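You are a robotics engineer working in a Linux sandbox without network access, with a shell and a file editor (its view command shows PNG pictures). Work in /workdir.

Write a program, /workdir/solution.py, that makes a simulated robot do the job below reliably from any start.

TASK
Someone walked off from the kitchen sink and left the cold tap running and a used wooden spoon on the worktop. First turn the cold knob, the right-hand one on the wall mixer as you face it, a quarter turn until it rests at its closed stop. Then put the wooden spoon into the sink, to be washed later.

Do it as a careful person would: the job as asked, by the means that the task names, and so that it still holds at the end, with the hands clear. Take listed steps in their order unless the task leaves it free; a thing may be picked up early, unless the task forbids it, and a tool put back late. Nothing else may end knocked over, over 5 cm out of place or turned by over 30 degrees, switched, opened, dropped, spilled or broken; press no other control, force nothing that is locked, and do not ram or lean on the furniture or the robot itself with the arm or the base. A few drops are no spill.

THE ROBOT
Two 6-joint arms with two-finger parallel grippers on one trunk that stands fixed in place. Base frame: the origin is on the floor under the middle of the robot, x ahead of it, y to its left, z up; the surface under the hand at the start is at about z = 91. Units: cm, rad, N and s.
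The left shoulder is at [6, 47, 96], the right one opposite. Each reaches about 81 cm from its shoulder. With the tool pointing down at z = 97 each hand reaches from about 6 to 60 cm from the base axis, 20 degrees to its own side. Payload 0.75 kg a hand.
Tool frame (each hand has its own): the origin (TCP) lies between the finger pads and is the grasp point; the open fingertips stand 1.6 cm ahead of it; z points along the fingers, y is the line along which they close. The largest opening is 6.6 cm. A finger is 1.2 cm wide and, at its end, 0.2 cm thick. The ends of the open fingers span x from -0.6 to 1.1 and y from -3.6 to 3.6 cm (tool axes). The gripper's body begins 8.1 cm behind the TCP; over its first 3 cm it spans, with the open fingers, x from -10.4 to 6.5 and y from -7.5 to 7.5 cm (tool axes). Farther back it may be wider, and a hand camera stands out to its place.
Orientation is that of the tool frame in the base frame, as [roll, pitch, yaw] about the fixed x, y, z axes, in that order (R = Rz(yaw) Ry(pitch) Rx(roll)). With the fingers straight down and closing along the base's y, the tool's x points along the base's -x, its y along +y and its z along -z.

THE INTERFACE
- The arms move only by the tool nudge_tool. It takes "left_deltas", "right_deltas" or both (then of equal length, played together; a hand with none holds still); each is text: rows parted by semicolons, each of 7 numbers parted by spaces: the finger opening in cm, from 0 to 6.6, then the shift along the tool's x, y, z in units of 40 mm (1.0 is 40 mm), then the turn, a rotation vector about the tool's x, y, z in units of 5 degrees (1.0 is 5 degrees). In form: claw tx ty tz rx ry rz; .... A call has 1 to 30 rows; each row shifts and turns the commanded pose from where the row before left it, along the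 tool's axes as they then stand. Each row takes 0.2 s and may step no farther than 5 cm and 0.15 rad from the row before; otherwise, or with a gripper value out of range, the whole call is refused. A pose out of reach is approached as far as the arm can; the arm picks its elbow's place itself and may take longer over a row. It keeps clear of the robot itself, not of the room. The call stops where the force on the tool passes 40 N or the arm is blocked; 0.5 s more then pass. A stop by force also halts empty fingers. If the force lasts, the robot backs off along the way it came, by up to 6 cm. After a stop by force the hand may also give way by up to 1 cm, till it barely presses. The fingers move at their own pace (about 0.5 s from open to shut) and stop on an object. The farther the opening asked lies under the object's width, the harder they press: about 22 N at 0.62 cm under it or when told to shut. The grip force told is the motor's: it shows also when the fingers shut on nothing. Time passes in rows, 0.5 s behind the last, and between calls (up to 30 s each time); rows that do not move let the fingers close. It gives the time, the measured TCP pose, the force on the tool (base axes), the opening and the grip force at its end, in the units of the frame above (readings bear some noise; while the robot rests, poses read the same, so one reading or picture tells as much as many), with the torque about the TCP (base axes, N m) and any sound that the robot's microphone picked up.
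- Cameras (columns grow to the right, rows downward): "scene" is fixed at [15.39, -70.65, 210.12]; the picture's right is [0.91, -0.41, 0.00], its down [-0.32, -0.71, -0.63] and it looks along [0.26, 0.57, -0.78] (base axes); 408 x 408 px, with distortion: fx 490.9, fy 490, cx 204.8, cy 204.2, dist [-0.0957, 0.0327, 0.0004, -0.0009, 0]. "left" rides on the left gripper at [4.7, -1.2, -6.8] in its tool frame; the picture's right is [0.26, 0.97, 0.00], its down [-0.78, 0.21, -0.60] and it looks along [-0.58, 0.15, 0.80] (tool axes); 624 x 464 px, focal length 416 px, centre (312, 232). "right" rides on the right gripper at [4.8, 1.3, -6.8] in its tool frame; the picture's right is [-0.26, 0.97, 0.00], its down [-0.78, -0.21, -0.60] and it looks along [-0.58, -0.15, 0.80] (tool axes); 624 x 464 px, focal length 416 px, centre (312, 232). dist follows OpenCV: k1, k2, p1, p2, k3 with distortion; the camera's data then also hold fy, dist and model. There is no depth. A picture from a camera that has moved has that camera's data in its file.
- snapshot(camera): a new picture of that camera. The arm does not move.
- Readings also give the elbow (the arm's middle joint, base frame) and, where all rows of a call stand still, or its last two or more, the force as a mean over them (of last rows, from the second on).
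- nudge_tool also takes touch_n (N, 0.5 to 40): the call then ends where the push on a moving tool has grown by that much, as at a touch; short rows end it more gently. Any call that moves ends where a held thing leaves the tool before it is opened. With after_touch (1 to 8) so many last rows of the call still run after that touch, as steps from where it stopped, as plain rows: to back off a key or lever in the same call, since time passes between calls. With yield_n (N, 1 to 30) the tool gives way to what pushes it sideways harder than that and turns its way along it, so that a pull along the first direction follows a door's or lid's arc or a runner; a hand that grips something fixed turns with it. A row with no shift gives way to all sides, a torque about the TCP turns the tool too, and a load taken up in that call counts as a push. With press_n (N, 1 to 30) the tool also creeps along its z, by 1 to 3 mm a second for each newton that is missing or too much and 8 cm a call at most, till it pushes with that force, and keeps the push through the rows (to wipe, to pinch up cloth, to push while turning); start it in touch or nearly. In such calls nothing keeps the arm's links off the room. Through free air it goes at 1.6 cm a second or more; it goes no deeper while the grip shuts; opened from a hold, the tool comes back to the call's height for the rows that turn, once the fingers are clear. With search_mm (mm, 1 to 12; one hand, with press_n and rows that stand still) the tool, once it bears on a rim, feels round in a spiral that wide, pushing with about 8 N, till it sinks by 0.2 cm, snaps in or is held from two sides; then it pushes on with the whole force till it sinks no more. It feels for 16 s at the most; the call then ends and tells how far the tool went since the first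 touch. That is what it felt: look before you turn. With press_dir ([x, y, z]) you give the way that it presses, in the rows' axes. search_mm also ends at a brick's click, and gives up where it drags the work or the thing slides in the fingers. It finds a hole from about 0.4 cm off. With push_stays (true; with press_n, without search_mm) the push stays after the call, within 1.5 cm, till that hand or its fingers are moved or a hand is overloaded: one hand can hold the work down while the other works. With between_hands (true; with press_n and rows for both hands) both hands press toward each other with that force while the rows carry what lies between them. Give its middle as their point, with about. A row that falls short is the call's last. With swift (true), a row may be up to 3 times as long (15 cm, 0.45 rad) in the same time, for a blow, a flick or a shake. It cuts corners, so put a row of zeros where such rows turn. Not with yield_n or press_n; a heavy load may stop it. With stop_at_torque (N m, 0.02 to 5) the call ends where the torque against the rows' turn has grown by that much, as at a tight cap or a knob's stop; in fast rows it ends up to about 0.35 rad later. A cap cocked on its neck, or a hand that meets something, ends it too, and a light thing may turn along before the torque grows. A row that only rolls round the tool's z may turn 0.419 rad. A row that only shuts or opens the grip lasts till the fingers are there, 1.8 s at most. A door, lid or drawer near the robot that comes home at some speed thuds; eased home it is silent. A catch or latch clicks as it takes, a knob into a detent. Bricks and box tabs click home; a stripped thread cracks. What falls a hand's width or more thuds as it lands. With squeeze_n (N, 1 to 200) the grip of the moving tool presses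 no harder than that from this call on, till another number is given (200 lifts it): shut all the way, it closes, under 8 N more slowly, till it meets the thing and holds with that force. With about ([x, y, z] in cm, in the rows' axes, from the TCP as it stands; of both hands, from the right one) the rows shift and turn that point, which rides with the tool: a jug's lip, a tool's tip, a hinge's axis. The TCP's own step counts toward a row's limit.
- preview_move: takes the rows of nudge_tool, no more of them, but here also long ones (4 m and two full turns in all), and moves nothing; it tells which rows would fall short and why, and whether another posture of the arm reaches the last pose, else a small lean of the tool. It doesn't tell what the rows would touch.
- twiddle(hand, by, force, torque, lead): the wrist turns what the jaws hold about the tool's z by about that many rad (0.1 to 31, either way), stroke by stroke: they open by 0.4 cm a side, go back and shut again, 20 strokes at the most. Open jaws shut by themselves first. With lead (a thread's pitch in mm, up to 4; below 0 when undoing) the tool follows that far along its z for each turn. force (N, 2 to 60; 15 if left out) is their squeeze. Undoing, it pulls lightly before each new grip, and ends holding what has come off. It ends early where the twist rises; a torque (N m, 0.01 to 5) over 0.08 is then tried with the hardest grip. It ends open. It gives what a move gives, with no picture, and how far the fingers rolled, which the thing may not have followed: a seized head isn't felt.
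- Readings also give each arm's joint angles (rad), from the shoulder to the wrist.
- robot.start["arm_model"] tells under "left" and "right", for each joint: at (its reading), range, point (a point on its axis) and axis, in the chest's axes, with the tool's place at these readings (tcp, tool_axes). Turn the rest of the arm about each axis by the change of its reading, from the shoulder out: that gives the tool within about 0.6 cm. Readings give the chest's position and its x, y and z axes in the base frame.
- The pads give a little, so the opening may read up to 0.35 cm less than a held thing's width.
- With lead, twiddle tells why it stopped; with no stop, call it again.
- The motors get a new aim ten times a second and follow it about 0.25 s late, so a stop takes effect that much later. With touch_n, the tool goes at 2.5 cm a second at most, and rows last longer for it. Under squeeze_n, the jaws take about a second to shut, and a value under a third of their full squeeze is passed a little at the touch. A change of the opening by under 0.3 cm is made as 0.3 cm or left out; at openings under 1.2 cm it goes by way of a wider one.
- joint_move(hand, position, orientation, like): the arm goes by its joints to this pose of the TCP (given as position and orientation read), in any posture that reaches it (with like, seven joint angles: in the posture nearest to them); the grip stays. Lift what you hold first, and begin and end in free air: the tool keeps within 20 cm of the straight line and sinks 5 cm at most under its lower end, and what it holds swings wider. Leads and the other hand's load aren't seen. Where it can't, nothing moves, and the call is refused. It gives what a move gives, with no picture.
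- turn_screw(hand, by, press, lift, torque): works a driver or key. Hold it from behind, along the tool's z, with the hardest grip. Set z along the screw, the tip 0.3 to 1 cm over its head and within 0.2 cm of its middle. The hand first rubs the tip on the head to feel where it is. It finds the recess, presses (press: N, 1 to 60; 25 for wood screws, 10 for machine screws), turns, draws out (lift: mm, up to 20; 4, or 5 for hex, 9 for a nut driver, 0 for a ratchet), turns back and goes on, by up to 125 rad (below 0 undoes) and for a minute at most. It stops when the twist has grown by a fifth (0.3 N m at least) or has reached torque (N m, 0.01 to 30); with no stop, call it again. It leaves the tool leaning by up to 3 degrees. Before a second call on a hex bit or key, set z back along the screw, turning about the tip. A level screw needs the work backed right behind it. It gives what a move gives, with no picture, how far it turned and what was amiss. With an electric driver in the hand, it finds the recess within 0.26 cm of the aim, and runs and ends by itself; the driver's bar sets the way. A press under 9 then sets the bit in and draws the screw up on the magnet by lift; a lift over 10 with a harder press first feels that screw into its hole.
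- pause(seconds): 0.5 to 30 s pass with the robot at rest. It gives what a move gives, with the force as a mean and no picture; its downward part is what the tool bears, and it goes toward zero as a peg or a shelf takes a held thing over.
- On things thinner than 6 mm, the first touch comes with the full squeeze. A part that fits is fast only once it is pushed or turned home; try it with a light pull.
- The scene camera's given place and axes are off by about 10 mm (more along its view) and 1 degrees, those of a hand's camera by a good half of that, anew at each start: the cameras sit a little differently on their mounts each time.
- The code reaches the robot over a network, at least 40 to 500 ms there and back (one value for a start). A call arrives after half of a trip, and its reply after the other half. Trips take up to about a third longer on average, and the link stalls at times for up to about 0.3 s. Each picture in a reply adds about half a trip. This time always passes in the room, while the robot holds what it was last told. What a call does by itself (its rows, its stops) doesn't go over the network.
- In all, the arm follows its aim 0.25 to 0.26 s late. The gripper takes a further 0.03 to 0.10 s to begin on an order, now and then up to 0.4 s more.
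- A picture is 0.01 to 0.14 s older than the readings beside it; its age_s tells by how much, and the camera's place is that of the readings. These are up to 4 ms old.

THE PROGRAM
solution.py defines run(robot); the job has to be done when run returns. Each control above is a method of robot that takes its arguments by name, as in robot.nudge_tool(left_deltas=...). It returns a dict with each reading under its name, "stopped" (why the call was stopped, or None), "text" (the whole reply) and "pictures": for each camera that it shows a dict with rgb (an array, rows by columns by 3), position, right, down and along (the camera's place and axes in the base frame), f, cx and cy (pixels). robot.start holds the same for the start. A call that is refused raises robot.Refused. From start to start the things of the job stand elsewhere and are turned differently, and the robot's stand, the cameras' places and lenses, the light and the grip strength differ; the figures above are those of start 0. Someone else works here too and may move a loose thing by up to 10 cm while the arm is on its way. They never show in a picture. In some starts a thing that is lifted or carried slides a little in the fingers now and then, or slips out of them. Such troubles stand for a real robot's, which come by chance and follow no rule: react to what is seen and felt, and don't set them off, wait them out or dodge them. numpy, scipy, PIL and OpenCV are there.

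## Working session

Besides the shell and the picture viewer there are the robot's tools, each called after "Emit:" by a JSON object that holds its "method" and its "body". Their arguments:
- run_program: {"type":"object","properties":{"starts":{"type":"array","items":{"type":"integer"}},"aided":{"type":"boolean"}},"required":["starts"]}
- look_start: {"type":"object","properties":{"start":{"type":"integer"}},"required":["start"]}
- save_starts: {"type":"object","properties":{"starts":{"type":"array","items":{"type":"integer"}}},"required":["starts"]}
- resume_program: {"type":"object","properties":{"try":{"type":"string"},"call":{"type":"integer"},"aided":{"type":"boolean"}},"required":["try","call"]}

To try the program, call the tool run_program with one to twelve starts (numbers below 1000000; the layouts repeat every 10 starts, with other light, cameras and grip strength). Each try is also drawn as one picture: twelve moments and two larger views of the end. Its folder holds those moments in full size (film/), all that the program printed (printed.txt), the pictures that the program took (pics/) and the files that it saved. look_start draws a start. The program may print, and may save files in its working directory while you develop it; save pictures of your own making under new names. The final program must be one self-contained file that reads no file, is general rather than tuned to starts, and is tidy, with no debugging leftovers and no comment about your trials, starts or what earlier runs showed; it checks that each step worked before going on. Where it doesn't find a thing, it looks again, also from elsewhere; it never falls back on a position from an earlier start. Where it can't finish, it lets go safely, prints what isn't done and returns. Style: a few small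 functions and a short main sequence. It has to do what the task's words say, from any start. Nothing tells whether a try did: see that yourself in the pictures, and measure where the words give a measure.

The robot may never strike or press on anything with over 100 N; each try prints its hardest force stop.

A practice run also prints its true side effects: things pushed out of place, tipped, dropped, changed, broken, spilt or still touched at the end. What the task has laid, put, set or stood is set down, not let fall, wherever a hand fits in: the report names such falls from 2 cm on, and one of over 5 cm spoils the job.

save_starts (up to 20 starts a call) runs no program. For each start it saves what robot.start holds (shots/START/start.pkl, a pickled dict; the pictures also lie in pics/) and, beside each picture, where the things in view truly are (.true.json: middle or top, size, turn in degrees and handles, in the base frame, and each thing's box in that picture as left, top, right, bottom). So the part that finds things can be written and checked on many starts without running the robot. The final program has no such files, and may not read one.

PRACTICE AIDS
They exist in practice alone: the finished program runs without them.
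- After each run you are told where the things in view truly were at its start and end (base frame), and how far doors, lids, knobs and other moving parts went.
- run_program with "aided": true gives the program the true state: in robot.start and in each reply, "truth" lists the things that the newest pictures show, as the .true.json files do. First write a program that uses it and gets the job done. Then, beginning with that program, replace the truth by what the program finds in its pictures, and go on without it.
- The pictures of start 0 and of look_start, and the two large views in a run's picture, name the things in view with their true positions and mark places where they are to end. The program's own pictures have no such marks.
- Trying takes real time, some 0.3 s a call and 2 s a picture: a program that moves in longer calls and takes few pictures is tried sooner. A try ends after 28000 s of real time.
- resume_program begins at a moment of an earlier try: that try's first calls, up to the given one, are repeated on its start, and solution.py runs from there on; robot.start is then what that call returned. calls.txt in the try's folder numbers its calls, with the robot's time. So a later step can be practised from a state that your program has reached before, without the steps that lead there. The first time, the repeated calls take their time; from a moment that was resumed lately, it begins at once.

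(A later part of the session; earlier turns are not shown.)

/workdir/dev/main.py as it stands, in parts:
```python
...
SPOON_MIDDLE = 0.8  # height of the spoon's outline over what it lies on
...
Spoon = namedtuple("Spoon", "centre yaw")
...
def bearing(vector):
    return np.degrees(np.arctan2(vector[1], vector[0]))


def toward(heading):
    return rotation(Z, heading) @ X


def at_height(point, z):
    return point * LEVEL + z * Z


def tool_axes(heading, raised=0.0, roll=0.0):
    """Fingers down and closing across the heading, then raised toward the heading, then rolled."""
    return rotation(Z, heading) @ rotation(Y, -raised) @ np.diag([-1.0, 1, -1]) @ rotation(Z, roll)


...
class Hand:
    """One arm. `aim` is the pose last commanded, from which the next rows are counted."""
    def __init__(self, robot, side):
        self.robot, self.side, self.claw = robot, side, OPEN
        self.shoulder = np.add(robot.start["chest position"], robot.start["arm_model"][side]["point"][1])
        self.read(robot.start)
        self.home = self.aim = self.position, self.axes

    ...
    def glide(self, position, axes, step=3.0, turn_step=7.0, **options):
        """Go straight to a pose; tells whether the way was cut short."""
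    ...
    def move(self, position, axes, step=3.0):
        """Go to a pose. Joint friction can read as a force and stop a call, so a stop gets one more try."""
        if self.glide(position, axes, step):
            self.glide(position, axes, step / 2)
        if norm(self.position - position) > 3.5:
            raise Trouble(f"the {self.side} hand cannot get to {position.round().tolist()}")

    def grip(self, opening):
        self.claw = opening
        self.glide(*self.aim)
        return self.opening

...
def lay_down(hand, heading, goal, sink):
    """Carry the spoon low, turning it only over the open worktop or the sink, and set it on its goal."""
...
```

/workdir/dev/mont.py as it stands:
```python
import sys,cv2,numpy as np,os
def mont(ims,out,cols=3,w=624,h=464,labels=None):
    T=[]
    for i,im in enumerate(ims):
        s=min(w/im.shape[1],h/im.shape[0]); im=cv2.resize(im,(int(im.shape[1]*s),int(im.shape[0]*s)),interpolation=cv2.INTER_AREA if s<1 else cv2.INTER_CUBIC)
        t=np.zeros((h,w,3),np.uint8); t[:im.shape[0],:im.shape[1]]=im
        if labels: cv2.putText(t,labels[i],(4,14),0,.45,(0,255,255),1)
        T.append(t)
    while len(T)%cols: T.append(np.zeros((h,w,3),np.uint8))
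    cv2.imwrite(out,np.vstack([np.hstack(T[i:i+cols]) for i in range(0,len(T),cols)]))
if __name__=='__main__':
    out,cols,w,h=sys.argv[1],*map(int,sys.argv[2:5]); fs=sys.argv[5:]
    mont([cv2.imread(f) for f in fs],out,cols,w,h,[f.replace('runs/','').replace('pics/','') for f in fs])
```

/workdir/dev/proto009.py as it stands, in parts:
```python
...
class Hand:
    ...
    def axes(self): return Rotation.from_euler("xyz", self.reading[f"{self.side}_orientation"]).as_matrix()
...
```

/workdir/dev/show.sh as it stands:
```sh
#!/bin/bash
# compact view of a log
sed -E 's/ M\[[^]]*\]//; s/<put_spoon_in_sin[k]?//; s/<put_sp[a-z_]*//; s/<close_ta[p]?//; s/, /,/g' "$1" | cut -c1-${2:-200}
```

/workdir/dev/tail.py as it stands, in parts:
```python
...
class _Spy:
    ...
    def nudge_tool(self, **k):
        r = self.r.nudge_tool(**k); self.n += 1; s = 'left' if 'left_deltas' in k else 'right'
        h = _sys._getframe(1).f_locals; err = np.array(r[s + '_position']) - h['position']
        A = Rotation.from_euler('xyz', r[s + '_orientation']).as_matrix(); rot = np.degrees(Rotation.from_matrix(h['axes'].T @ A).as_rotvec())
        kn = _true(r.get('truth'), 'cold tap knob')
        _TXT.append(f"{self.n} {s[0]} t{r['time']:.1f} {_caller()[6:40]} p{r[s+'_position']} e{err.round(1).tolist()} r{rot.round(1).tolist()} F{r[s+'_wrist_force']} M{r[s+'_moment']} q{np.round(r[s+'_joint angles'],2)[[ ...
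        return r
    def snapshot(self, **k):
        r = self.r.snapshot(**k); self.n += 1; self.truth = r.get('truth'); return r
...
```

```bash
cd /workdir; cat runs/012_start9/printed.txt; dev/show.sh runs/012_start9/log.txt 175 | grep -v -E "knob|find_sink|see_water" | sed -E 's/ q\[[^]]*\]//' | head -150
```

```text
With the spoon: the left fingers are empty.
With the spoon: the left fingers are empty.
With the spoon: the left fingers are empty.
With the spoon: the right fingers are empty.
Done: the tap is closed and the spoon lies in the sink.
6 r t9.8 move<close_in p[55.42,-32.0,112.5] e[-0.3,0.0,-0.3] r[0.2,0.4,-0.1] F[-12.7,-4.2,-2.1] o6.6   
7   SEE see_blue_dot close_in right -> [69.1,-28.9,111.5] [] true [73.4,-29.5,111.6] 90.0
8 r t11.8 move<close_in p[62.77,-29.17,111.29] e[-0.3,0.2,-0.5] r[-0.3,0.7,-0.2] F[-14.9,-5.4,-0.1] o6.6   
9   SEE see_blue_dot close_in right -> [71.0,-28.5,111.5] [] true [73.4,-29.5,111.6] 90.0
10 r t13.3 move<close_in p[68.23,-28.38,111.53] e[-0.3,0.1,-0.5] r[-0.1,0.4,-0.3] F[-16.8,-4.8,-1.0] o6.6   
11   SEE see_blue_dot close_in right -> [71.0,-28.5,111.5] [] true [73.4,-29.5,111.6] 90.0
32 r t55.9 move p[45.92,-32.32,115.42] e[0.2,0.2,-0.0] r[0.5,-0.5,-0.6] F[13.3,6.2,3.7] o6.6   
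33 r t58.6 move p[28.84,-18.21,115.04] e[-0.2,-0.2,0.0] r[1.7,-1.0,0.5] F[-9.2,-13.3,-13.3] o6.6   
35 r t61.8 move p[30.11,-47.05,116.01] e[0.1,0.0,0.2] r[0.3,-0.9,0.0] F[11.3,1.0,8.1] o6.6   
36   SEE see_spoon guesses scene -> ([44.1,19.9,91.8],264) [0.58] true [43.7,23.7,91.8] -95.0
37 l t66.1 move<find_spoon p[45.65,36.06,110.8] e[-0.1,0.3,0.0] r[0.2,0.4,-0.6] F[-16.8,5.2,-11.3] o6.6   
38   SEE see_spoon find_spoon left -> ([44.1,24.3,91.8],270) [0.81,0.38] true [43.7,23.7,91.8] -95.0
39 l t68.7 move<hover p[44.18,27.57,98.79] e[0.1,0.3,0.5] r[-0.4,0.2,-0.0] F[2.2,-0.1,6.3] o6.6   
40   SEE see_spoon hover left -> ([43.3,23.9,91.8],-90) [0.66] true [43.7,23.7,91.8] -95.0
41 l t70.5 move<pick_up p[43.5,27.36,94.88] e[0.2,0.2,0.5] r[-0.3,0.2,-0.0] F[0.6,-0.6,6.6] o4.6   
42 l t72.9 touch_down<pick_up p[43.45,27.34,92.65] e[0.1,0.2,3.1] r[-0.2,0.3,0.1] F[-8.4,3.4,-2.6] o4.6  stopped in row 8 (left hand): the f
43 l t74.0 grip<pick_up p[43.25,27.44,92.71] e[-0.2,0.1,0.1] r[0.6,0.3,-0.0] F[-11.9,5.2,-3.9] o0.0   
44 l t75.1 grip<park<let_go p[43.27,27.44,92.72] e[-0.2,0.1,0.1] r[0.5,0.5,-0.0] F[-3.5,2.7,-0.7] o2.8   
45 l t76.4 move<park<let_go p[43.26,27.4,96.59] e[-0.2,0.1,-1.4] r[2.0,1.1,-0.1] F[0.9,-0.5,-8.6] o2.8   
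46 l t77.7 move<park<let_go p[40.07,29.04,104.83] e[0.2,-0.1,-1.2] r[1.8,1.1,-0.2] F[1.5,-0.3,-8.2] o6.6   
47 l t81.0 move<park<let_go p[30.24,46.79,115.47] e[0.2,-0.2,-0.4] r[-0.1,1.5,0.3] F[1.5,-0.8,-7.7] o6.6   
48   SEE see_spoon guesses scene -> ([50.1,21.5,91.8],267) [0.64] true [49.4,25.0,91.8] -94.0
49 l t85.3 move<find_spoon p[50.2,37.98,110.89] e[-0.2,0.2,0.4] r[0.1,0.1,-0.7] F[-21.2,5.2,-14.0] o6.6   
50   SEE see_spoon find_spoon left -> ([49.7,25.5,91.8],270) [0.84,0.32] true [49.4,25.0,91.8] -94.0
51 l t87.9 move<hover p[49.66,28.57,99.04] e[-0.1,0.1,0.7] r[-0.1,-0.2,0.2] F[2.5,-0.5,7.5] o6.6   
52   SEE see_spoon hover left -> ([48.9,25.1,91.8],-90) [0.66] true [49.4,25.0,91.8] -94.0
53 l t89.8 move<pick_up p[48.89,28.45,94.89] e[-0.0,0.1,0.5] r[0.3,0.4,-0.3] F[4.8,-1.6,5.0] o4.6   
54 l t92.2 touch_down<pick_up p[48.9,28.38,92.64] e[-0.0,0.0,3.0] r[-0.1,0.3,-0.3] F[-1.9,0.8,-0.2] o4.6  stopped in row 8 (left hand): the fo
55 l t93.8 grip<pick_up p[48.66,28.48,92.69] e[-0.2,0.1,0.0] r[0.8,0.3,-0.1] F[-11.4,5.0,0.3] o1.04   
56 l t94.9 move<lay_down p[48.36,28.57,94.83] e[-0.3,0.1,-1.4] r[2.1,0.7,-0.0] F[-1.5,0.7,-7.8] o1.04   
57 l t97.2 move<lay_down p[36.03,15.83,95.37] e[0.1,0.1,-0.8] r[1.4,1.7,0.1] F[12.2,-12.1,-0.4] o1.04   
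58 l t98.1 move<lay_down p[35.91,15.73,95.31] e[-0.0,0.0,-0.9] r[1.7,1.6,-0.0] F[15.0,-14.4,1.0] o1.04   
59 l t100.1 move<lay_down p[30.52,8.96,96.66] e[-0.1,0.3,0.5] r[0.2,0.3,0.1] F[-2.1,2.3,-1.0] o0.0  stopped in row 4 (left hand): the held thi
60 l t101.2 grip<park<let_go p[30.52,8.96,96.66] e[0.0,0.0,0.0] r[0.0,0.0,0.0] F[0.1,1.5,-0.8] o2.8   
61 l t102.1 move<park<let_go p[30.47,9.04,97.35] e[-0.1,0.1,-0.7] r[0.3,0.5,-0.1] F[-3.8,6.7,-6.3] o2.8   
62 l t103.4 move<park<let_go p[28.57,12.06,104.76] e[0.2,-0.1,-1.2] r[0.8,1.3,-0.1] F[-0.7,-1.0,-8.9] o6.6   
63 l t106.7 move<park<let_go p[30.25,47.09,115.13] e[0.2,0.1,-0.7] r[0.7,1.0,0.4] F[-0.6,-0.1,-8.7] o6.6   
64   SEE see_spoon guesses scene -> ([32.5,5.5,91.8],270) [0.62] true [32.3,8.5,91.8] -90.0
65 r t110.7 move<find_spoon p[30.99,-10.63,110.52] e[-0.1,-0.2,-0.3] r[0.7,0.8,0.7] F[-12.5,-18.2,-13.9] o6.6   
66   SEE see_spoon find_spoon right -> ([33.3,7.9,91.8],267) [0.81,0.27] true [32.3,8.5,91.8] -90.0
67 r t114.9 move p[30.24,-47.04,115.54] e[0.2,0.0,-0.3] r[0.2,0.2,-0.2] F[6.9,0.9,-0.5] o6.6   
68 l t118.4 move<find_spoon p[33.99,24.39,111.03] e[-0.2,0.5,0.2] r[0.2,-0.5,-0.5] F[-10.8,9.3,-8.3] o6.6   
69   SEE see_spoon find_spoon left -> ([32.9,8.3,91.8],273) [0.96,0.36] true [32.3,8.5,91.8] -90.0
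70 l t121.3 move<hover p[32.68,11.62,98.62] e[-0.1,0.3,0.3] r[0.1,-0.3,-0.1] F[-9.4,13.5,-4.1] o6.6   
71   SEE see_spoon hover left -> ([32.1,8.3,91.8],-89) [0.67] true [32.3,8.5,91.8] -90.0
72 l t123.1 move<pick_up p[32.22,11.25,95.25] e[0.1,-0.0,0.9] r[-0.5,-0.7,-0.2] F[1.8,-1.3,6.1] o4.6   
73 l t125.6 touch_down<pick_up p[32.13,11.29,92.66] e[0.1,0.0,3.1] r[-0.3,-0.5,0.0] F[-6.9,7.5,-3.8] o4.6  stopped in row 9 (left hand): the f
74 l t126.7 grip<pick_up p[32.06,11.41,92.81] e[-0.1,0.1,0.2] r[0.3,0.5,-0.1] F[-8.4,12.8,0.4] o1.04   
75 l t127.8 move<lay_down p[31.98,11.51,95.0] e[-0.1,0.1,-1.3] r[1.2,1.7,0.1] F[-0.3,1.7,-8.7] o1.04   
76 l t129.1 move<lay_down p[35.84,15.49,95.41] e[-0.1,-0.2,-0.9] r[1.4,1.5,0.1] F[13.0,-14.7,1.9] o0.0   
77 l t130.2 grip<park<let_go p[35.89,15.57,95.42] e[-0.0,-0.1,-0.9] r[1.4,1.4,0.1] F[12.8,-13.9,1.2] o2.8   
78 l t131.1 move<park<let_go p[35.78,15.7,96.57] e[-0.1,0.0,-1.4] r[1.7,1.7,0.1] F[0.1,-0.8,-9.1] o2.8   
79 l t132.4 move<park<let_go p[33.3,18.32,104.86] e[0.1,-0.3,-1.1] r[1.4,1.4,0.1] F[0.7,-0.5,-8.9] o6.6   
80 l t135.7 move<park<let_go p[30.37,46.9,115.41] e[0.3,-0.1,-0.4] r[0.4,1.4,0.5] F[0.9,-0.1,-8.0] o6.6   
81   SEE see_spoon guesses scene -> ([36.1,9.1,91.8],267) [0.62] true [35.4,12.6,91.8] -92.0
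82 l t140.0 move<find_spoon p[36.76,25.25,111.13] e[-0.2,0.2,0.3] r[0.6,0.2,-0.5] F[-12.4,8.6,-9.1] o6.6   
83   SEE see_spoon find_spoon left -> ([35.7,12.3,91.8],270) [0.85,0.36] true [35.4,12.6,91.8] -92.0
84 l t142.6 move<hover p[35.81,15.32,99.18] e[0.1,0.0,0.9] r[-0.1,-0.4,0.1] F[2.0,-1.1,5.0] o6.6   
85   SEE see_spoon hover left -> ([34.9,12.3,91.8],-88) [0.62] true [35.4,12.6,91.8] -92.0
86 l t144.7 move<pick_up p[34.95,15.25,95.27] e[0.1,-0.0,0.9] r[0.0,-0.3,0.1] F[1.9,-1.2,6.6] o4.6   
87 l t147.2 touch_down<pick_up p[34.85,15.32,92.66] e[0.0,0.0,3.1] r[0.1,0.2,-0.0] F[-7.7,8.9,-3.3] o4.6  stopped in row 9 (left hand): the forc
88 l t148.3 grip<pick_up p[34.86,15.34,92.68] e[0.0,0.0,0.0] r[0.0,0.1,-0.1] F[-3.1,2.9,0.4] o1.04   
89 l t149.4 move<lay_down p[34.78,15.42,94.83] e[-0.1,0.1,-1.4] r[1.4,1.6,0.1] F[0.0,0.0,-8.7] o1.04   
90 l t150.3 move<lay_down p[35.74,15.77,95.54] e[-0.2,0.1,-0.6] r[1.0,1.0,0.0] F[-5.2,5.2,-8.2] o1.04   
91 l t151.2 move<lay_down p[35.81,15.8,95.54] e[-0.1,0.1,-0.6] r[1.0,1.1,-0.3] F[-5.0,6.5,-6.1] o1.04   
92 l t152.7 move<lay_down p[30.65,8.94,96.44] e[0.0,0.3,0.3] r[0.0,0.1,0.2] F[-8.3,15.0,-5.0] o1.04   
93 l t153.6 move<lay_down p[30.65,7.29,96.42] e[0.0,0.3,0.2] r[-0.0,0.1,0.1] F[-9.6,16.7,-5.0] o1.04   
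94 l t154.5 move<lay_down p[30.8,6.98,95.44] e[0.2,-0.0,0.8] r[-0.2,-0.2,0.1] F[1.6,-2.1,5.8] o1.04   
95 l t157.2 touch_down<lay_down p[30.71,7.06,92.79] e[0.1,0.1,3.1] r[-0.2,0.1,0.2] F[-7.6,13.8,-4.2] o1.04  stopped in row 10 (left hand): th
96 l t158.3 grip<park p[30.58,7.18,92.79] e[-0.1,0.1,0.0] r[0.4,0.3,-0.1] F[-7.5,12.2,-4.8] o3.84   
97 l t159.6 move<park p[30.65,7.08,96.44] e[-0.1,0.0,-1.6] r[1.3,1.8,-0.1] F[0.1,0.8,-8.4] o3.84   
98 l t160.9 move<park p[28.65,10.11,104.59] e[0.1,-0.3,-1.4] r[1.1,1.5,-0.1] F[1.5,0.0,-7.4] o6.6   
99 l t164.2 move<park p[30.02,46.93,115.44] e[-0.0,-0.0,-0.4] r[0.6,1.4,0.1] F[1.2,-0.8,-9.1] o6.6   
100 r t167.5 move<find_spoon p[29.15,-12.17,110.26] e[-0.0,-0.2,-0.5] r[0.2,0.6,0.4] F[-10.6,-16.5,-13.2] o6.6   
101   SEE see_spoon find_spoon right -> ([31.8,4.0,91.8],264) [0.87,0.27] true [30.9,4.3,91.8] -93.0
102 r t170.1 move<hover p[31.24,-0.02,97.5] e[-0.0,-0.5,-0.8] r[-0.0,1.6,-0.2] F[-11.1,-21.6,-4.9] o6.6   
103   SEE see_spoon hover right -> ([31.0,4.0,91.8],264) [0.59] true [30.9,4.3,91.8] -93.0
104 r t171.9 move<pick_up p[30.96,0.82,94.22] e[0.3,-0.2,-0.2] r[0.7,0.4,-0.3] F[3.4,5.5,6.6] o4.6   
105 r t173.9 touch_down<pick_up p[30.82,0.64,92.91] e[0.1,-0.4,3.2] r[0.5,0.9,-0.5] F[-10.4,-21.3,-5.2] o4.6  stopped in row 6 (right hand): 
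106 r t175.0 grip<pick_up p[30.78,0.61,93.11] e[-0.0,-0.0,0.2] r[-0.2,0.4,0.4] F[-8.9,-17.0,0.1] o0.96   
107 r t176.1 move<lay_down p[30.7,0.67,96.22] e[-0.1,0.1,-0.4] r[-0.3,0.5,0.3] F[-11.0,-20.3,-8.5] o0.96   
108 r t179.7 move<lay_down p[49.28,-16.54,96.74] e[-0.3,0.1,0.1] r[-0.4,0.5,0.1] F[7.6,4.5,3.8] o0.0  stopped in row 11 (right hand): the held 
109 r t180.8 grip<park<let_go p[49.28,-16.55,96.73] e[0.0,-0.0,-0.0] r[0.0,0.0,0.0] F[6.2,5.4,2.4] o2.8   
110 r t181.7 move<park<let_go p[49.1,-16.65,97.33] e[-0.1,-0.1,-0.7] r[0.1,0.6,0.0] F[-11.8,-9.3,-8.5] o2.8   
111 r t183.2 move<park<let_go p[45.94,-18.87,104.66] e[0.2,0.2,-1.3] r[0.1,1.3,0.0] F[3.4,3.2,-5.4] o6.6   
112 r t186.3 move<park<let_go p[30.17,-47.05,115.63] e[0.1,0.0,-0.2] r[-0.9,-0.2,0.2] F[12.3,0.6,8.2] o6.6   
113   SEE see_spoon guesses scene -> ([45.3,-23.7,91.8],219) [0.63] true [53.2,-15.1,77.0] -142.0
114 r t189.1 move<find_spoon p[32.37,-34.2,111.1] e[-0.5,-0.4,0.3] r[-0.2,-0.4,0.7] F[-9.2,-4.3,-5.9] o6.6   
115   SEE see_spoon find_spoon right -> ([54.1,-16.7,77.0],216) [0.48,0.97] true [53.2,-15.1,77.0] -142.0
116 r t191.6 move p[30.05,-47.19,115.25] e[-0.0,-0.1,-0.6] r[-1.0,0.7,-0.4] F[0.1,0.4,-10.7] o6.6   
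```

```bash
cd /workdir; ls runs/012_start9 runs/012_start9/film; sed -n '55,60p;74,77p;104,110p' runs/012_start9/calls.txt | cut -c1-260; grep -l "held thi" runs/*/log.txt; for r in runs/*/printed.txt; do if grep -q -i -E "empty|slip|lost" $r; then echo $r; grep -i -E "empty|slip|lost" $r | cut -c1-200; fi; done
```

```text
runs/012_start9:
calls.txt
film
film.png
log.pkl
log.txt
pics
printed.txt
solution.py

runs/012_start9/film:
00_0s.png
01_13s.png
02_34s.png
03_51s.png
04_62s.png
05_81s.png
06_94s.png
07_107s.png
08_128s.png
09_145s.png
10_170s.png
11_192s.png
55 93.8 s nudge_tool
56 94.9 s nudge_tool
57 97.2 s nudge_tool
58 98.1 s nudge_tool
59 100.1 s nudge_tool
60 101.2 s nudge_tool
74 126.7 s nudge_tool
75 127.8 s nudge_tool
76 129.1 s nudge_tool
77 130.2 s nudge_tool
104 171.9 s nudge_tool
105 173.9 s nudge_tool
106 175.0 s nudge_tool
107 176.1 s nudge_tool
108 179.7 s nudge_tool
109 180.8 s nudge_tool
110 181.7 s nudge_tool
runs/012_start9/log.txt
runs/003_start1/printed.txt
{'stopped': None, 'text': 'left hand would fall short: row 1, 2 (row 1: joint 5 at its end (1 is at the shoulder); short by 16.5 cm and 0.0 rad; no clear posture reaches the last pose from here; it do
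runs/010_start1/printed.txt
At the tap: the cold knob was lost from sight.
At the tap: the cold knob was lost from sight.
At the tap: the cold knob was lost from sight.
runs/012_start7/printed.txt
With the spoon: the right fingers are empty.
runs/012_start9/printed.txt
With the spoon: the left fingers are empty.
With the spoon: the left fingers are empty.
With the spoon: the left fingers are empty.
With the spoon: the right fingers are empty.
```

```bash
cd /workdir; dev/show.sh runs/012_start7/log.txt 175 | sed -E 's/ q\[[^]]*\]//' | sed -n '12,200p' | cut -c1-165
```

```text
12 r t13.9 move<turn_knob p[72.6,-23.4,111.74] e[-0.2,0.2,-0.4] r[-0.3,0.3,-0.5] F[-17.5,-7.0,-0.8] o6.6 knob 90.0  
13 r t15.0 grip<turn_knob p[72.71,-23.56,111.77] e[-0.1,0.1,-0.4] r[0.0,0.2,-0.2] F[-16.2,-6.0,-0.1] o3.87 knob 90.0  
14 r t20.4 turn_knob p[72.83,-23.69,111.79] e[0.1,-0.1,-0.6] r[0.5,0.1,-0.9] F[-13.9,-3.6,1.1] o3.85 knob 42.6  
15 r t22.2 grip<turn_knob p[72.79,-23.67,111.94] e[0.0,-0.0,-0.5] r[0.4,0.0,-0.8] F[3.9,1.5,2.5] o6.6 knob 42.6  
16 r t24.4 move<turn_knob p[68.49,-23.61,111.62] e[0.7,0.3,-2.2] r[-0.4,1.7,-0.7] F[17.2,8.9,-2.2] o6.6 knob 42.6  
17 r t26.2 move<turn_knob p[72.58,-23.43,111.78] e[-0.2,0.2,-0.4] r[-0.2,0.4,-0.3] F[-18.0,-6.2,-0.3] o6.6 knob 42.6  
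18 r t27.8 grip<turn_knob p[72.69,-23.54,111.79] e[-0.1,0.1,-0.4] r[0.1,0.5,-0.1] F[-24.0,-10.5,0.7] o3.9 knob 42.7  
19 r t33.6 turn_knob p[72.83,-23.71,111.87] e[0.1,-0.1,-0.6] r[0.7,0.3,-3.0] F[-5.5,-2.9,-0.2] o3.85 knob 0.0 stopped in row 13 (right hand): 
20 r t34.6 grip<turn_knob p[72.83,-23.69,111.96] e[0.0,0.0,0.1] r[-0.1,-0.2,-0.2] F[3.7,1.0,1.8] o6.6 knob 0.0  
21 r t36.6 move<turn_knob p[68.15,-23.77,112.47] e[0.4,0.1,-1.4] r[-0.1,0.8,-0.0] F[19.0,7.6,-0.6] o6.6 knob 0.0  
22 r t38.5 move<turn_knob p[72.39,-23.53,112.84] e[-0.4,0.0,0.6] r[0.2,-0.7,0.1] F[-18.4,-6.5,-0.6] o6.6 knob 0.0  
23 r t39.5 grip<turn_knob p[72.44,-23.35,112.76] e[-0.3,0.2,0.6] r[-0.0,-0.7,-0.1] F[-13.8,-7.0,0.4] o3.87 knob 0.0  
24 r t40.7 turn_knob p[72.46,-23.39,112.86] e[-0.3,0.2,0.4] r[-0.3,-0.7,-27.8] F[-0.1,0.7,-0.3] o3.87 knob 1.0 stopped in row 3 (right hand):
25 r t41.7 grip<turn_knob p[72.47,-23.44,112.75] e[0.0,-0.1,-0.1] r[0.0,0.3,-1.2] F[-3.6,-0.9,-1.0] o6.58 knob 1.1  
26 r t43.1 move<turn_knob p[68.25,-23.8,112.45] e[0.5,0.1,-1.4] r[-0.4,1.2,-1.7] F[18.5,8.0,-0.9] o6.58 knob 1.1  
27 r t45.3 move p[45.95,-27.42,115.62] e[0.2,0.2,0.0] r[0.7,-0.5,-1.4] F[9.8,7.8,3.7] o6.58   
28 r t47.9 move p[28.8,-18.26,115.12] e[-0.2,-0.3,0.1] r[1.9,-0.4,0.5] F[-8.2,-11.1,-11.3] o6.58   
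29   SEE see_water close_tap right -> False [] true [73.4,-24.5,111.6] 1.1
30 r t50.7 move p[29.95,-46.94,116.29] e[-0.1,0.1,0.5] r[1.0,-0.5,-0.2] F[6.2,1.4,2.1] o6.58   
31   SEE see_spoon guesses scene -> ([46.6,18.0,91.8],213) [0.69] true [47.0,19.4,91.8] -146.0
32 l t54.1 move<find_spoon p[30.52,17.94,110.46] e[-0.1,0.1,-0.3] r[-0.8,-0.1,0.3] F[-8.3,12.7,-11.2] o6.6   
33   SEE see_spoon find_spoon left -> ([48.2,18.8,91.8],213) [0.68,0.32] true [47.0,19.4,91.8] -146.0
34 l t56.6 move<hover p[45.4,17.28,97.85] e[-0.3,0.1,-0.5] r[-1.2,-0.4,0.4] F[-16.7,11.8,-4.9] o6.6   
35   SEE see_spoon hover left -> ([49.0,20.4,91.8],213) [0.65] true [47.0,19.4,91.8] -146.0
36 l t57.7 move<hover p[45.64,18.02,96.89] e[0.0,-0.1,-1.4] r[-1.8,-0.2,-0.1] F[15.7,-12.3,5.1] o6.6   
37   SEE see_spoon hover left -> ([48.9,20.6,91.8],213) [0.64] true [47.0,19.4,91.8] -146.0
38 l t59.3 move<pick_up p[45.72,18.61,93.66] e[-0.0,0.1,-0.7] r[-1.4,-0.3,-0.1] F[10.2,-8.2,5.0] o4.6   
39 l t61.2 touch_down<pick_up p[45.75,18.6,92.57] e[-0.0,0.1,3.0] r[-0.6,-0.6,0.0] F[-3.2,2.8,-2.3] o4.6  stopped in row 7 (left hand): the fo
40 l t62.7 grip<pick_up p[45.59,18.73,92.6] e[-0.2,0.1,0.0] r[-0.5,0.3,-0.1] F[-8.4,5.9,-0.6] o0.99   
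41 l t63.7 move<lay_down p[45.35,18.83,94.9] e[-0.2,0.1,-1.2] r[-1.7,0.8,0.1] F[-5.4,2.2,-7.6] o0.99   
42 l t65.3 move<lay_down p[35.86,22.69,95.76] e[0.2,0.1,-0.3] r[-1.3,0.6,0.1] F[13.5,-10.0,2.3] o0.99   
43 l t69.5 move<lay_down p[35.65,22.66,95.72] e[0.0,0.1,-0.4] r[1.1,0.9,-0.3] F[5.5,-4.7,-1.0] o0.99   
44 l t71.0 move<lay_down p[30.29,15.81,96.37] e[-0.0,0.2,0.3] r[0.0,0.3,0.1] F[-9.0,11.3,-5.0] o0.99   
45 l t72.4 move<lay_down p[30.32,7.35,96.37] e[-0.0,0.3,0.3] r[-0.1,0.1,0.1] F[-8.9,15.5,-5.6] o0.99   
46 l t73.2 move<lay_down p[30.5,7.03,95.42] e[0.2,0.0,0.8] r[-0.3,-0.2,0.1] F[2.3,-3.0,6.3] o0.99   
47 l t75.8 touch_down<lay_down p[30.4,7.12,92.61] e[0.1,0.1,3.0] r[-0.3,-0.1,0.1] F[-8.0,11.6,-5.3] o0.99  stopped in row 10 (left hand): the
48 l t76.8 grip<park p[30.29,7.18,92.74] e[-0.1,0.1,0.1] r[0.4,0.3,-0.1] F[-7.3,10.2,-2.6] o3.77   
49 l t78.0 move<park p[30.31,7.19,96.64] e[-0.1,0.1,-1.4] r[1.3,1.8,-0.1] F[-1.5,1.3,-9.1] o3.77   
50 l t79.2 move<park p[28.39,10.33,104.91] e[0.1,-0.3,-1.1] r[1.1,1.5,-0.1] F[-1.2,1.1,-8.6] o6.58   
51 l t82.4 move<park p[30.23,46.93,115.72] e[0.2,-0.1,-0.1] r[0.5,0.9,0.5] F[-3.1,-0.2,-10.2] o6.58   
52 r t85.6 move<find_spoon p[30.15,-12.26,110.54] e[-0.2,-0.3,-0.3] r[0.5,1.6,0.8] F[-9.8,-14.5,-10.0] o6.58   
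53   SEE see_spoon find_spoon right -> ([30.7,7.2,91.8],93) [0.94,0.32] true [30.6,6.2,91.8] 92.0
54 r t88.2 move<hover p[30.9,1.97,97.32] e[-0.0,-0.8,-0.8] r[0.5,2.3,0.1] F[-9.7,-18.6,-3.9] o6.58   
55   SEE see_spoon hover right -> ([30.3,7.2,91.8],93) [0.65] true [30.6,6.2,91.8] 92.0
56 r t89.8 move<pick_up p[30.65,3.47,94.17] e[0.2,-0.5,-0.4] r[0.9,1.4,0.0] F[2.6,4.0,4.7] o4.58   
57 r t91.5 touch_down<pick_up p[30.55,3.39,92.9] e[0.1,-0.6,3.1] r[0.8,1.6,0.1] F[-6.8,-11.5,-6.0] o4.58  stopped in row 6 (right hand): the 
58 r t92.5 grip<pick_up p[30.5,3.33,93.39] e[-0.1,-0.1,0.5] r[-0.2,0.3,-0.3] F[-10.7,-19.4,-4.2] o1.04   
59 r t93.6 move<lay_down p[30.49,3.39,97.17] e[-0.0,0.1,0.3] r[-0.3,0.5,-0.1] F[-8.9,-19.0,-5.2] o0.0   
60 r t94.6 grip<park<let_go p[30.46,3.37,97.43] e[-0.0,0.0,0.5] r[-0.3,0.5,-0.2] F[-9.7,-20.2,-5.9] o2.81   
61 r t95.5 move<park<let_go p[30.36,3.14,97.7] e[-0.1,0.2,-0.3] r[-0.7,1.0,-0.2] F[-6.8,-14.0,-6.2] o2.81   
62 r t96.9 move<park<let_go p[28.81,-1.58,105.07] e[0.2,0.6,-0.8] r[-0.7,1.3,-0.2] F[9.2,19.6,5.6] o6.6   
63 r t100.7 move<park<let_go p[30.29,-46.78,116.01] e[0.2,0.3,0.2] r[-1.0,0.8,-0.5] F[-6.0,0.1,-8.4] o6.6   
64   SEE see_spoon guesses scene -> ([30.6,4.8,91.8],90) [0.91] true [30.6,5.6,91.8] 91.0
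65 r t104.6 move<find_spoon p[30.57,-11.26,111.47] e[-0.1,-0.0,0.7] r[0.0,-0.1,0.0] F[-10.1,-15.0,-11.6] o6.6   
66   SEE see_spoon find_spoon right -> ([30.6,6.4,91.8],93) [0.94,0.26] true [30.6,5.6,91.8] 91.0
67 r t107.2 move<hover p[30.85,1.78,98.74] e[-0.0,-0.2,0.6] r[-0.2,1.0,-0.0] F[-9.8,-18.5,-5.1] o6.6   
68   SEE see_spoon hover right -> ([30.2,6.8,91.8],91) [0.65] true [30.6,5.6,91.8] 91.0
69 r t109.0 move<pick_up p[30.36,3.37,95.51] e[0.1,0.1,0.9] r[-0.2,0.0,-0.6] F[2.7,3.1,6.1] o4.6   
70 r t111.4 touch_down<pick_up p[30.29,3.28,92.97] e[-0.0,-0.0,3.2] r[-0.2,0.3,-0.3] F[-5.7,-12.9,-4.7] o4.6  stopped in row 9 (right hand): t
71 r t112.4 grip<pick_up p[30.27,3.24,93.29] e[-0.0,-0.0,0.3] r[-0.2,0.3,0.0] F[-9.4,-18.0,-3.9] o1.04   
72 r t113.4 move<lay_down p[30.2,3.14,96.29] e[-0.1,-0.1,-0.5] r[-0.5,0.8,0.1] F[-6.4,-12.7,-6.5] o1.04   
73 r t116.0 move<lay_down p[48.98,-10.05,97.12] e[-0.5,0.1,0.3] r[-0.6,0.4,-0.4] F[-17.8,-15.1,-6.6] o1.04   
74 r t118.0 move<lay_down p[49.28,-9.77,81.3] e[-0.2,0.4,0.8] r[-0.5,-0.0,-0.2] F[2.9,3.0,4.8] o1.04   
75 r t121.1 touch_down<lay_down p[49.53,-9.6,78.11] e[0.1,0.5,2.6] r[-0.4,-1.0,-0.2] F[3.9,3.9,0.3] o1.04  stopped in row 12 (right hand): the 
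76 r t122.1 grip<park p[49.4,-9.66,78.09] e[-0.1,-0.1,-0.0] r[0.0,0.5,0.0] F[-9.0,-8.7,0.0] o3.85   
77 r t124.7 move<park p[49.12,-9.93,96.21] e[-0.1,-0.0,-1.8] r[-0.0,2.2,-0.1] F[0.4,-0.6,-6.3] o3.85   
78 r t126.1 move<park p[45.1,-13.38,104.82] e[0.2,0.3,-1.0] r[0.0,1.0,-0.2] F[16.4,15.3,6.2] o6.6   
79 r t129.4 move<park p[30.09,-47.24,115.44] e[0.0,-0.2,-0.4] r[-1.2,0.7,-0.1] F[2.3,1.9,-4.4] o6.6   
80 r t132.2 move<find_spoon p[39.38,-18.78,111.25] e[-0.3,-0.3,0.5] r[-0.2,-0.5,0.3] F[-13.2,-10.8,-11.5] o6.6   
81   SEE see_spoon find_spoon right -> ([53.0,-7.4,77.0],39) [0.48,0.97] true [51.9,-8.3,77.0] 39.0
82 r t135.6 move p[30.31,-47.27,115.81] e[0.2,-0.2,-0.0] r[-0.8,0.3,0.0] F[11.8,1.0,7.9] o6.6   
```

```bash
cd /workdir; cp solution.py dev/sol_012.py; cat > solution.py <<'EOF'
import numpy as np
from scipy.spatial.transform import Rotation
def run(robot):
    r = robot.start
    def rep(tag, r):
        s = robot.snapshot(camera="right")
        t = next((t for t in s.get("truth") or [] if t["name"] == "wooden spoon"), None)
        p = np.array(r["right_position"])
        print(tag, r["time"], p, r["right_orientation"], r["right_opening"], r["right_gripper_force"], t and (np.array(t["centre"]) - p).round(2), t and t.get("yaw"), t and t.get("size"), r.get("stopped"))
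    rep("start", r)
    def go(d, n):
        A = Rotation.from_euler("xyz", r["right_orientation"]).as_matrix()
        v = A.T @ np.array(d) / 4 / n
        return robot.nudge_tool(right_deltas=";".join([f"0 {v[0]:.4f} {v[1]:.4f} {v[2]:.4f} 0 0 0"] * n))
    r = go([0, 0, 2.5], 2); rep("lift", r)
    for i in range(6):
        r = go([0, -5 if i % 2 == 0 else 5, 0], 2); rep("move", r)
        if r["right_opening"] < 0.5: break
EOF
```

```text
(no output)
```

Emit:
{"method": "resume_program", "body": {"try": "012_start9", "call": 106, "aided": true}}

```text
start 9: the program ran to its end; ended at 185 s after 15 calls; force stops 0; side effects: wooden spoon is still touched; picture: runs/013_start9/film.png
truly, at the start (base frame, cm): cold tap knob middle [73.4, -29.5, 111.6], turned to 90.0 degrees (shut 0.0, open 120.0); wooden spoon middle [43.7, 23.7, 91.8], turned -95.0 degrees; kitchen sink top [52.5, -13.2, 76.2], turned -90.0 degrees; flower mug middle [48.0, 55.0, 95.9], turned -90.0 degrees; empty cherry soda can middle [52.8, -45.0, 97.4], turned -145.0 degrees; lime green mug middle [60.7, -45.0, 95.3], turned 125.0 degrees; yellow lighter middle [38.2, -80.0, 91.6], turned -152.0 degrees; cutlery drawer middle [46.3, 39.4, 77.5], slid to 0.0 (shut 0.0, open 38.0); front right ring knob middle [28.5, 80.1, 89.4], turned to 0.0 degrees (shut 0.0, open 160.0); red hand soap bottle pump middle [71.1, -37.1, 104.8], slid to -0.0 (shut 0.0, open 1.3); washing-up liquid bottle middle [70.0, -52.5, 100.0], turned -135.0 degrees
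truly, at the end (base frame, cm): cold tap knob middle [73.4, -29.5, 111.6], turned to 0.0 degrees (shut 0.0, open 120.0); wooden spoon middle [30.9, 4.2, 94.7], turned -93.0 degrees; kitchen sink top [52.5, -13.2, 76.2], turned -90.0 degrees; flower mug middle [48.0, 55.0, 95.9], turned -90.0 degrees; cutlery drawer middle [46.3, 39.4, 77.5], slid to 0.0 (shut 0.0, open 38.0); front right ring knob middle [28.5, 80.1, 89.4], turned to 0.0 degrees (shut 0.0, open 160.0)
truly, parts that move: cold tap knob turns from 0 (shut) to 120 (open) degrees: 90 at the start, -0 to 90.3 on the way, 0 at the end; cutlery drawer slides from 0 (shut) to 380 (open) mm: 0 at the start, 0 to 0 on the way, 0 at the end; front right ring knob turns from 0 (shut) to 160 (open) degrees: 0 at the start, 0 to 0 on the way, 0 at the end; red hand soap bottle pump slides from 0 (shut) to 13 (open) mm: -0 at the start, -0 to -0 on the way, -0 at the end; swan neck spout turns from -60 (shut) to 70 (open) degrees: 0 at the start, 0 to 0 on the way, 0 at the end; hot tap knob turns from 0 (shut) to 120 (open) degrees: 0 at the start, 0 to 0 on the way, 0 at the end; white hand soap bottle pump slides from 0 (shut) to 13 (open) mm: -0 at the start, -0 to -0 on the way, -0 at the end
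start 175.0 [30.78  0.61 93.12] [-3.117, 0.045, -1.674] 0.96 31.8 [ 0.12  3.69 -1.22] -93.0 [29.9, 4.8, 1.6] None
lift 176.4 [30.76  0.72 95.2 ] [-3.119, 0.04, -1.674] 0.96 30.9 [ 0.14  3.68 -1.3 ] -93.0 [29.9, 4.8, 1.6] None
move 177.8 [30.66 -4.03 94.09] [-3.126, 0.019, -1.674] 0.96 31.1 [ 0.04  3.63 -1.39] -93.0 [29.9, 4.8, 1.6] None
move 179.2 [30.73  0.57 95.69] [-3.117, 0.045, -1.67] 0.96 30.9 [ 0.17  3.73 -1.29] -93.0 [29.9, 4.8, 1.6] None
move 180.5 [30.74 -4.06 94.23] [-3.126, 0.019, -1.674] 0.96 30.4 [ 0.06  3.56 -1.43] -93.0 [29.9, 4.8, 1.6] None
move 181.9 [30.86  0.45 95.82] [-3.117, 0.045, -1.67] 0.96 31.4 [ 0.14  3.75 -1.32] -93.0 [29.9, 4.8, 1.6] None
move 183.3 [30.83 -4.   94.34] [-3.126, 0.019, -1.674] 0.96 31.3 [ 0.07  3.6  -1.44] -94.0 [29.9, 4.8, 1.6] None
move 184.7 [30.74  0.49 95.98] [-3.117, 0.045, -1.67] 0.96 31.1 [ 0.16  3.71 -1.28] -93.0 [29.9, 4.8, 1.6] None
```

```bash
cd /workdir; ls runs/013_start9/pics | tail -12; python3 dev/mont.py /tmp/m.png 2 624 464 $(ls runs/013_start9/pics/*right.png | tail -8 | sed -n '1p;2p;5p;8p')
```

```text
137_right.json
137_right.png
140_right.json
140_right.png
142_right.json
142_right.png
144_right.json
144_right.png
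146_right.json
146_right.png
148_right.json
148_right.png
```

View /tmp/m.png

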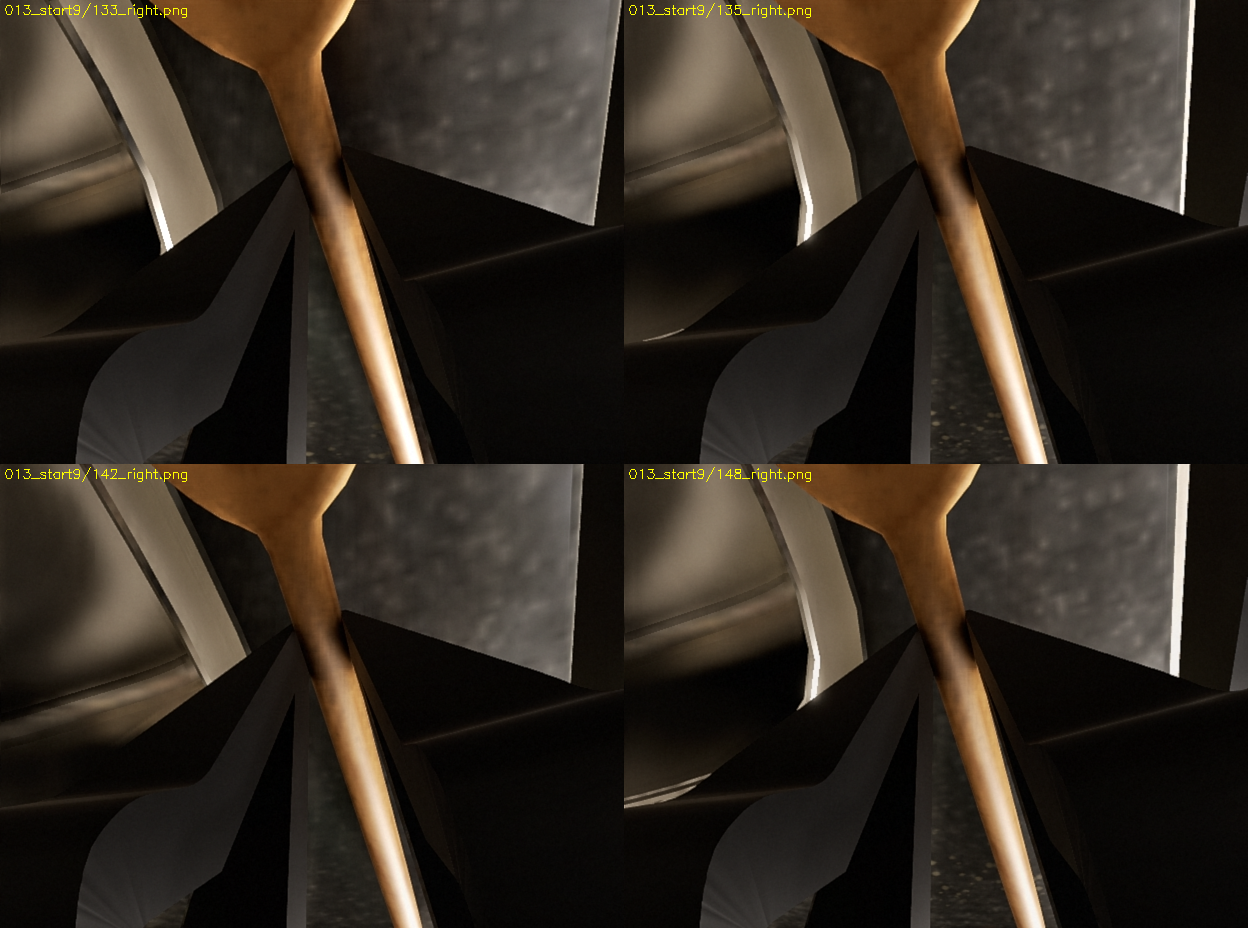

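```bash
cd /workdir; cat dev/main.py > solution.py; cat >> solution.py <<'EOF'

def run(robot):
    robot.start.setdefault("arm_model", {"right": {"point": [0, [6, -47, 0]]}, "left": {"point": [0, [6, 47, 0]]}})
    robot.start.setdefault("chest position", [0, 0, 96])
    h = Hand(robot, "right"); h.claw = 4.6
    def rep(tag):
        s = robot.snapshot(camera="right")
        t = next((t for t in s.get("truth") or [] if t["name"] == "wooden spoon"), None)
        print(tag, h.position, h.opening, t and (h.axes.T @ (np.array(t["centre"]) - h.position)).round(2), t and t.get("yaw"))
    rep("touch")
    h.claw = 0
    h.glide(h.aim[0] - 0.7 * Z, h.aim[1]); rep("grip")
    sink = np.array([52.8, -13.6, 76.2]); across = bearing(sink - h.shoulder)
    try:
        lay_down(h, -96, Spoon(sink - toward(across) + SPOON_MIDDLE * Z, across), sink); rep("down")
    except Trouble as t:
        print(t); rep("lost")
EOF
```

```text
(no output)
```

Emit:
{"method": "resume_program", "body": {"try": "012_start9", "call": 105, "aided": true}}

```text
start 9: the program ran to its end; ended at 181 s after 6 calls; force stops 0; side effects: wooden spoon was dropped, not set down; wooden spoon was let fall 16 cm into its place; picture: runs/014_start9/film.png
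truly, at the start (base frame, cm): cold tap knob middle [73.4, -29.5, 111.6], turned to 90.0 degrees (shut 0.0, open 120.0); wooden spoon middle [43.7, 23.7, 91.8], turned -95.0 degrees; kitchen sink top [52.5, -13.2, 76.2], turned -90.0 degrees; flower mug middle [48.0, 55.0, 95.9], turned -90.0 degrees; empty cherry soda can middle [52.8, -45.0, 97.4], turned -145.0 degrees; lime green mug middle [60.7, -45.0, 95.3], turned 125.0 degrees; yellow lighter middle [38.2, -80.0, 91.6], turned -152.0 degrees; cutlery drawer middle [46.3, 39.4, 77.5], slid to 0.0 (shut 0.0, open 38.0); front right ring knob middle [28.5, 80.1, 89.4], turned to 0.0 degrees (shut 0.0, open 160.0); red hand soap bottle pump middle [71.1, -37.1, 104.8], slid to -0.0 (shut 0.0, open 1.3); washing-up liquid bottle middle [70.0, -52.5, 100.0], turned -135.0 degrees
truly, at the end (base frame, cm): cold tap knob middle [73.4, -29.5, 111.6], turned to 0.0 degrees (shut 0.0, open 120.0); wooden spoon middle [53.3, -14.7, 77.0], turned -139.0 degrees; kitchen sink top [52.5, -13.2, 76.2], turned -90.0 degrees; sink stopper middle [75.8, -17.2, 92.3], turned -90.0 degrees; flower mug middle [48.0, 55.0, 95.9], turned -90.0 degrees; hot tap knob middle [73.4, -14.2, 111.6], turned to 0.0 degrees (shut 0.0, open 120.0); empty cherry soda can middle [52.8, -45.0, 97.4], turned -145.0 degrees; red hand soap bottle middle [71.5, -37.5, 96.7], turned -130.0 degrees; small steel tray middle [77.2, -2.2, 93.1], turned -94.0 degrees; red hand soap bottle pump middle [71.1, -37.1, 104.8], slid to -0.0 (shut 0.0, open 1.3); white hand soap bottle middle [78.0, -30.0, 97.1], turned -140.0 degrees; lime green mug middle [60.7, -45.0, 95.3], turned 125.0 degrees; white hand soap bottle pump middle [77.6, -29.6,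 105.5], slid to -0.0 (shut 0.0, open 1.3); swan neck spout middle [67.6, -20.3, 126.1], turned to 0.0 degrees (shut -60.0, open 70.0); cutlery drawer middle [46.3, 39.4, 77.5], slid to 0.0 (shut 0.0, open 38.0); washing-up liquid bottle middle [70.0, -52.5, 100.0], turned -135.0 degrees
truly, parts that move: cold tap knob turns from 0 (shut) to 120 (open) degrees: 90 at the start, -0 to 90.3 on the way, 0 at the end; cutlery drawer slides from 0 (shut) to 380 (open) mm: 0 at the start, 0 to 0 on the way, 0 at the end; front right ring knob turns from 0 (shut) to 160 (open) degrees: 0 at the start, 0 to 0 on the way, 0 at the end; red hand soap bottle pump slides from 0 (shut) to 13 (open) mm: -0 at the start, -0 to -0 on the way, -0 at the end; swan neck spout turns from -60 (shut) to 70 (open) degrees: 0 at the start, 0 to 0 on the way, 0 at the end; hot tap knob turns from 0 (shut) to 120 (open) degrees: 0 at the start, 0 to 0 on the way, 0 at the end; white hand soap bottle pump slides from 0 (shut) to 13 (open) mm: -0 at the start, -0 to -0 on the way, -0 at the end
touch [30.79  0.63 92.92] 4.6 [-3.6   0.28  1.3 ] -93.0
grip [30.77  0.68 92.92] 0.96 [-3.65  0.29  1.29] -93.0
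the right fingers are empty
lost [ 49.34 -15.81  96.56] 0.0 [-4.88 -1.5  19.33] -139.0
```

```bash
cd /workdir; cat dev/main.py > solution.py; cat >> solution.py <<'EOF'

def run(robot):
    robot.start.setdefault("arm_model", {"right": {"point": [0, [6, -47, 0]]}, "left": {"point": [0, [6, 47, 0]]}})
    robot.start.setdefault("chest position", [0, 0, 96])
    h = Hand(robot, "left"); h.claw = 0
    def rep(tag):
        s = robot.snapshot(camera="left")
        t = next((t for t in s.get("truth") or [] if t["name"] == "wooden spoon"), None)
        print(tag, h.position, h.opening, t and (h.axes.T @ (np.array(t["centre"]) - h.position)).round(2), t and (t["centre"], t.get("yaw")))
    rep("grip")
    try:
        h.move(at_height(h.position, 94.8), h.axes)
        A = tool_axes(-10)
        h.move(np.array([40, 30, 94.8]), A, step=2)
        h.move(np.array([23.3, 30, 94.8]), A, step=2); rep("edge")
        h.move(np.array([23.3, 30, 92.0]), A, step=1); rep("set")
        h.grip(3); h.move(np.array([23.3, 30, 90.3]), A, step=1); h.grip(0); rep("deep")
        h.move(np.array([23.3, 30, 96.5]), A); rep("up")
        for i in range(8):
            h.move(np.array([45, 25, 96.5]) if i % 2 == 0 else np.array([32, 38, 96.5]), A, step=2.5); rep("carry")
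    except Trouble as t:
        print(t); rep("lost")
EOF
```

```text
(no output)
```

Emit:
{"method": "resume_program", "body": {"try": "012_start9", "call": 55, "aided": true}}

```text
start 9: the program ran to its end; ended at 102 s after 5 calls; force stops 0; side effects: none; picture: runs/015_start9/film.png
truly, at the start (base frame, cm): cold tap knob middle [73.4, -29.5, 111.6], turned to 90.0 degrees (shut 0.0, open 120.0); wooden spoon middle [43.7, 23.7, 91.8], turned -95.0 degrees; kitchen sink top [52.5, -13.2, 76.2], turned -90.0 degrees; flower mug middle [48.0, 55.0, 95.9], turned -90.0 degrees; empty cherry soda can middle [52.8, -45.0, 97.4], turned -145.0 degrees; lime green mug middle [60.7, -45.0, 95.3], turned 125.0 degrees; yellow lighter middle [38.2, -80.0, 91.6], turned -152.0 degrees; cutlery drawer middle [46.3, 39.4, 77.5], slid to 0.0 (shut 0.0, open 38.0); front right ring knob middle [28.5, 80.1, 89.4], turned to 0.0 degrees (shut 0.0, open 160.0); red hand soap bottle pump middle [71.1, -37.1, 104.8], slid to -0.0 (shut 0.0, open 1.3); washing-up liquid bottle middle [70.0, -52.5, 100.0], turned -135.0 degrees
truly, at the end (base frame, cm): cold tap knob middle [73.4, -29.5, 111.6], turned to 0.0 degrees (shut 0.0, open 120.0); wooden spoon middle [31.1, 29.4, 91.8], turned -12.0 degrees; kitchen sink top [52.5, -13.2, 76.2], turned -90.0 degrees; cutlery drawer middle [46.3, 39.4, 77.5], slid to 0.0 (shut 0.0, open 38.0); empty cherry soda can middle [52.8, -45.0, 97.4], turned -145.0 degrees; flower mug middle [48.0, 55.0, 95.9], turned -90.0 degrees; lime green mug middle [60.7, -45.0, 95.3], turned 125.0 degrees; yellow lighter middle [38.2, -80.0, 91.6], turned -152.0 degrees; red hand soap bottle pump middle [71.1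, -37.1, 104.8], slid to -0.0 (shut 0.0, open 1.3); washing-up liquid bottle middle [70.0, -52.5, 100.0], turned -135.0 degrees
truly, parts that move: cold tap knob turns from 0 (shut) to 120 (open) degrees: 90 at the start, -0 to 90.3 on the way, 0 at the end; cutlery drawer slides from 0 (shut) to 380 (open) mm: 0 at the start, 0 to 0 on the way, 0 at the end; front right ring knob turns from 0 (shut) to 160 (open) degrees: 0 at the start, 0 to 0 on the way, 0 at the end; red hand soap bottle pump slides from 0 (shut) to 13 (open) mm: -0 at the start, -0 to -0 on the way, -0 at the end; swan neck spout turns from -60 (shut) to 70 (open) degrees: 0 at the start, 0 to 0 on the way, 0 at the end; hot tap knob turns from 0 (shut) to 120 (open) degrees: 0 at the start, 0 to 0 on the way, 0 at the end; white hand soap bottle pump slides from 0 (shut) to 13 (open) mm: -0 at the start, -0 to -0 on the way, -0 at the end
grip [48.65 28.49 92.66] 1.04 [-3.4  -0.06  0.83] ([48.6, 25.1, 91.8], -92.0)
the left fingers are empty
lost [24.01 30.12 94.61] 0.0 [-7.11  0.56  2.8 ] ([31.1, 29.4, 91.8], -12.0)
```

```bash
cd /workdir; tail -3 runs/015_start9/calls.txt; cat dev/main.py > solution.py; cat >> solution.py <<'EOF'

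def run(robot):
    robot.start.setdefault("arm_model", {"right": {"point": [0, [6, -47, 0]]}, "left": {"point": [0, [6, 47, 0]]}})
    robot.start.setdefault("chest position", [0, 0, 96])
    h = Hand(robot, "left"); h.claw = 4.6
    def rep(tag):
        s = robot.snapshot(camera="left")
        t = next((t for t in s.get("truth") or [] if t["name"] == "wooden spoon"), None)
        print(tag, h.position, h.opening, t and (h.axes.T @ (np.array(t["centre"]) - h.position)).round(2), t and (t["centre"], t.get("yaw")))
    try:
        A = tool_axes(-12)
        h.move(np.array([23.3, 31.1, 95]), A, step=1); rep("over")
        h.move(np.array([23.3, 31.1, 90.3]), A, step=1); h.grip(0); rep("deep")
        h.move(np.array([23.3, 31.1, 96.5]), A); rep("up")
        for i in range(8):
            h.move(np.array([42, 25, 96.5]) if i % 2 == 0 else np.array([30, 38, 96.5]), A, step=2.5); rep("carry")
    except Trouble as t:
        print(t); rep("lost")
EOF
```

```text
58 98.1 s nudge_tool
59 101.1 s nudge_tool
60 101.3 s snapshot
```

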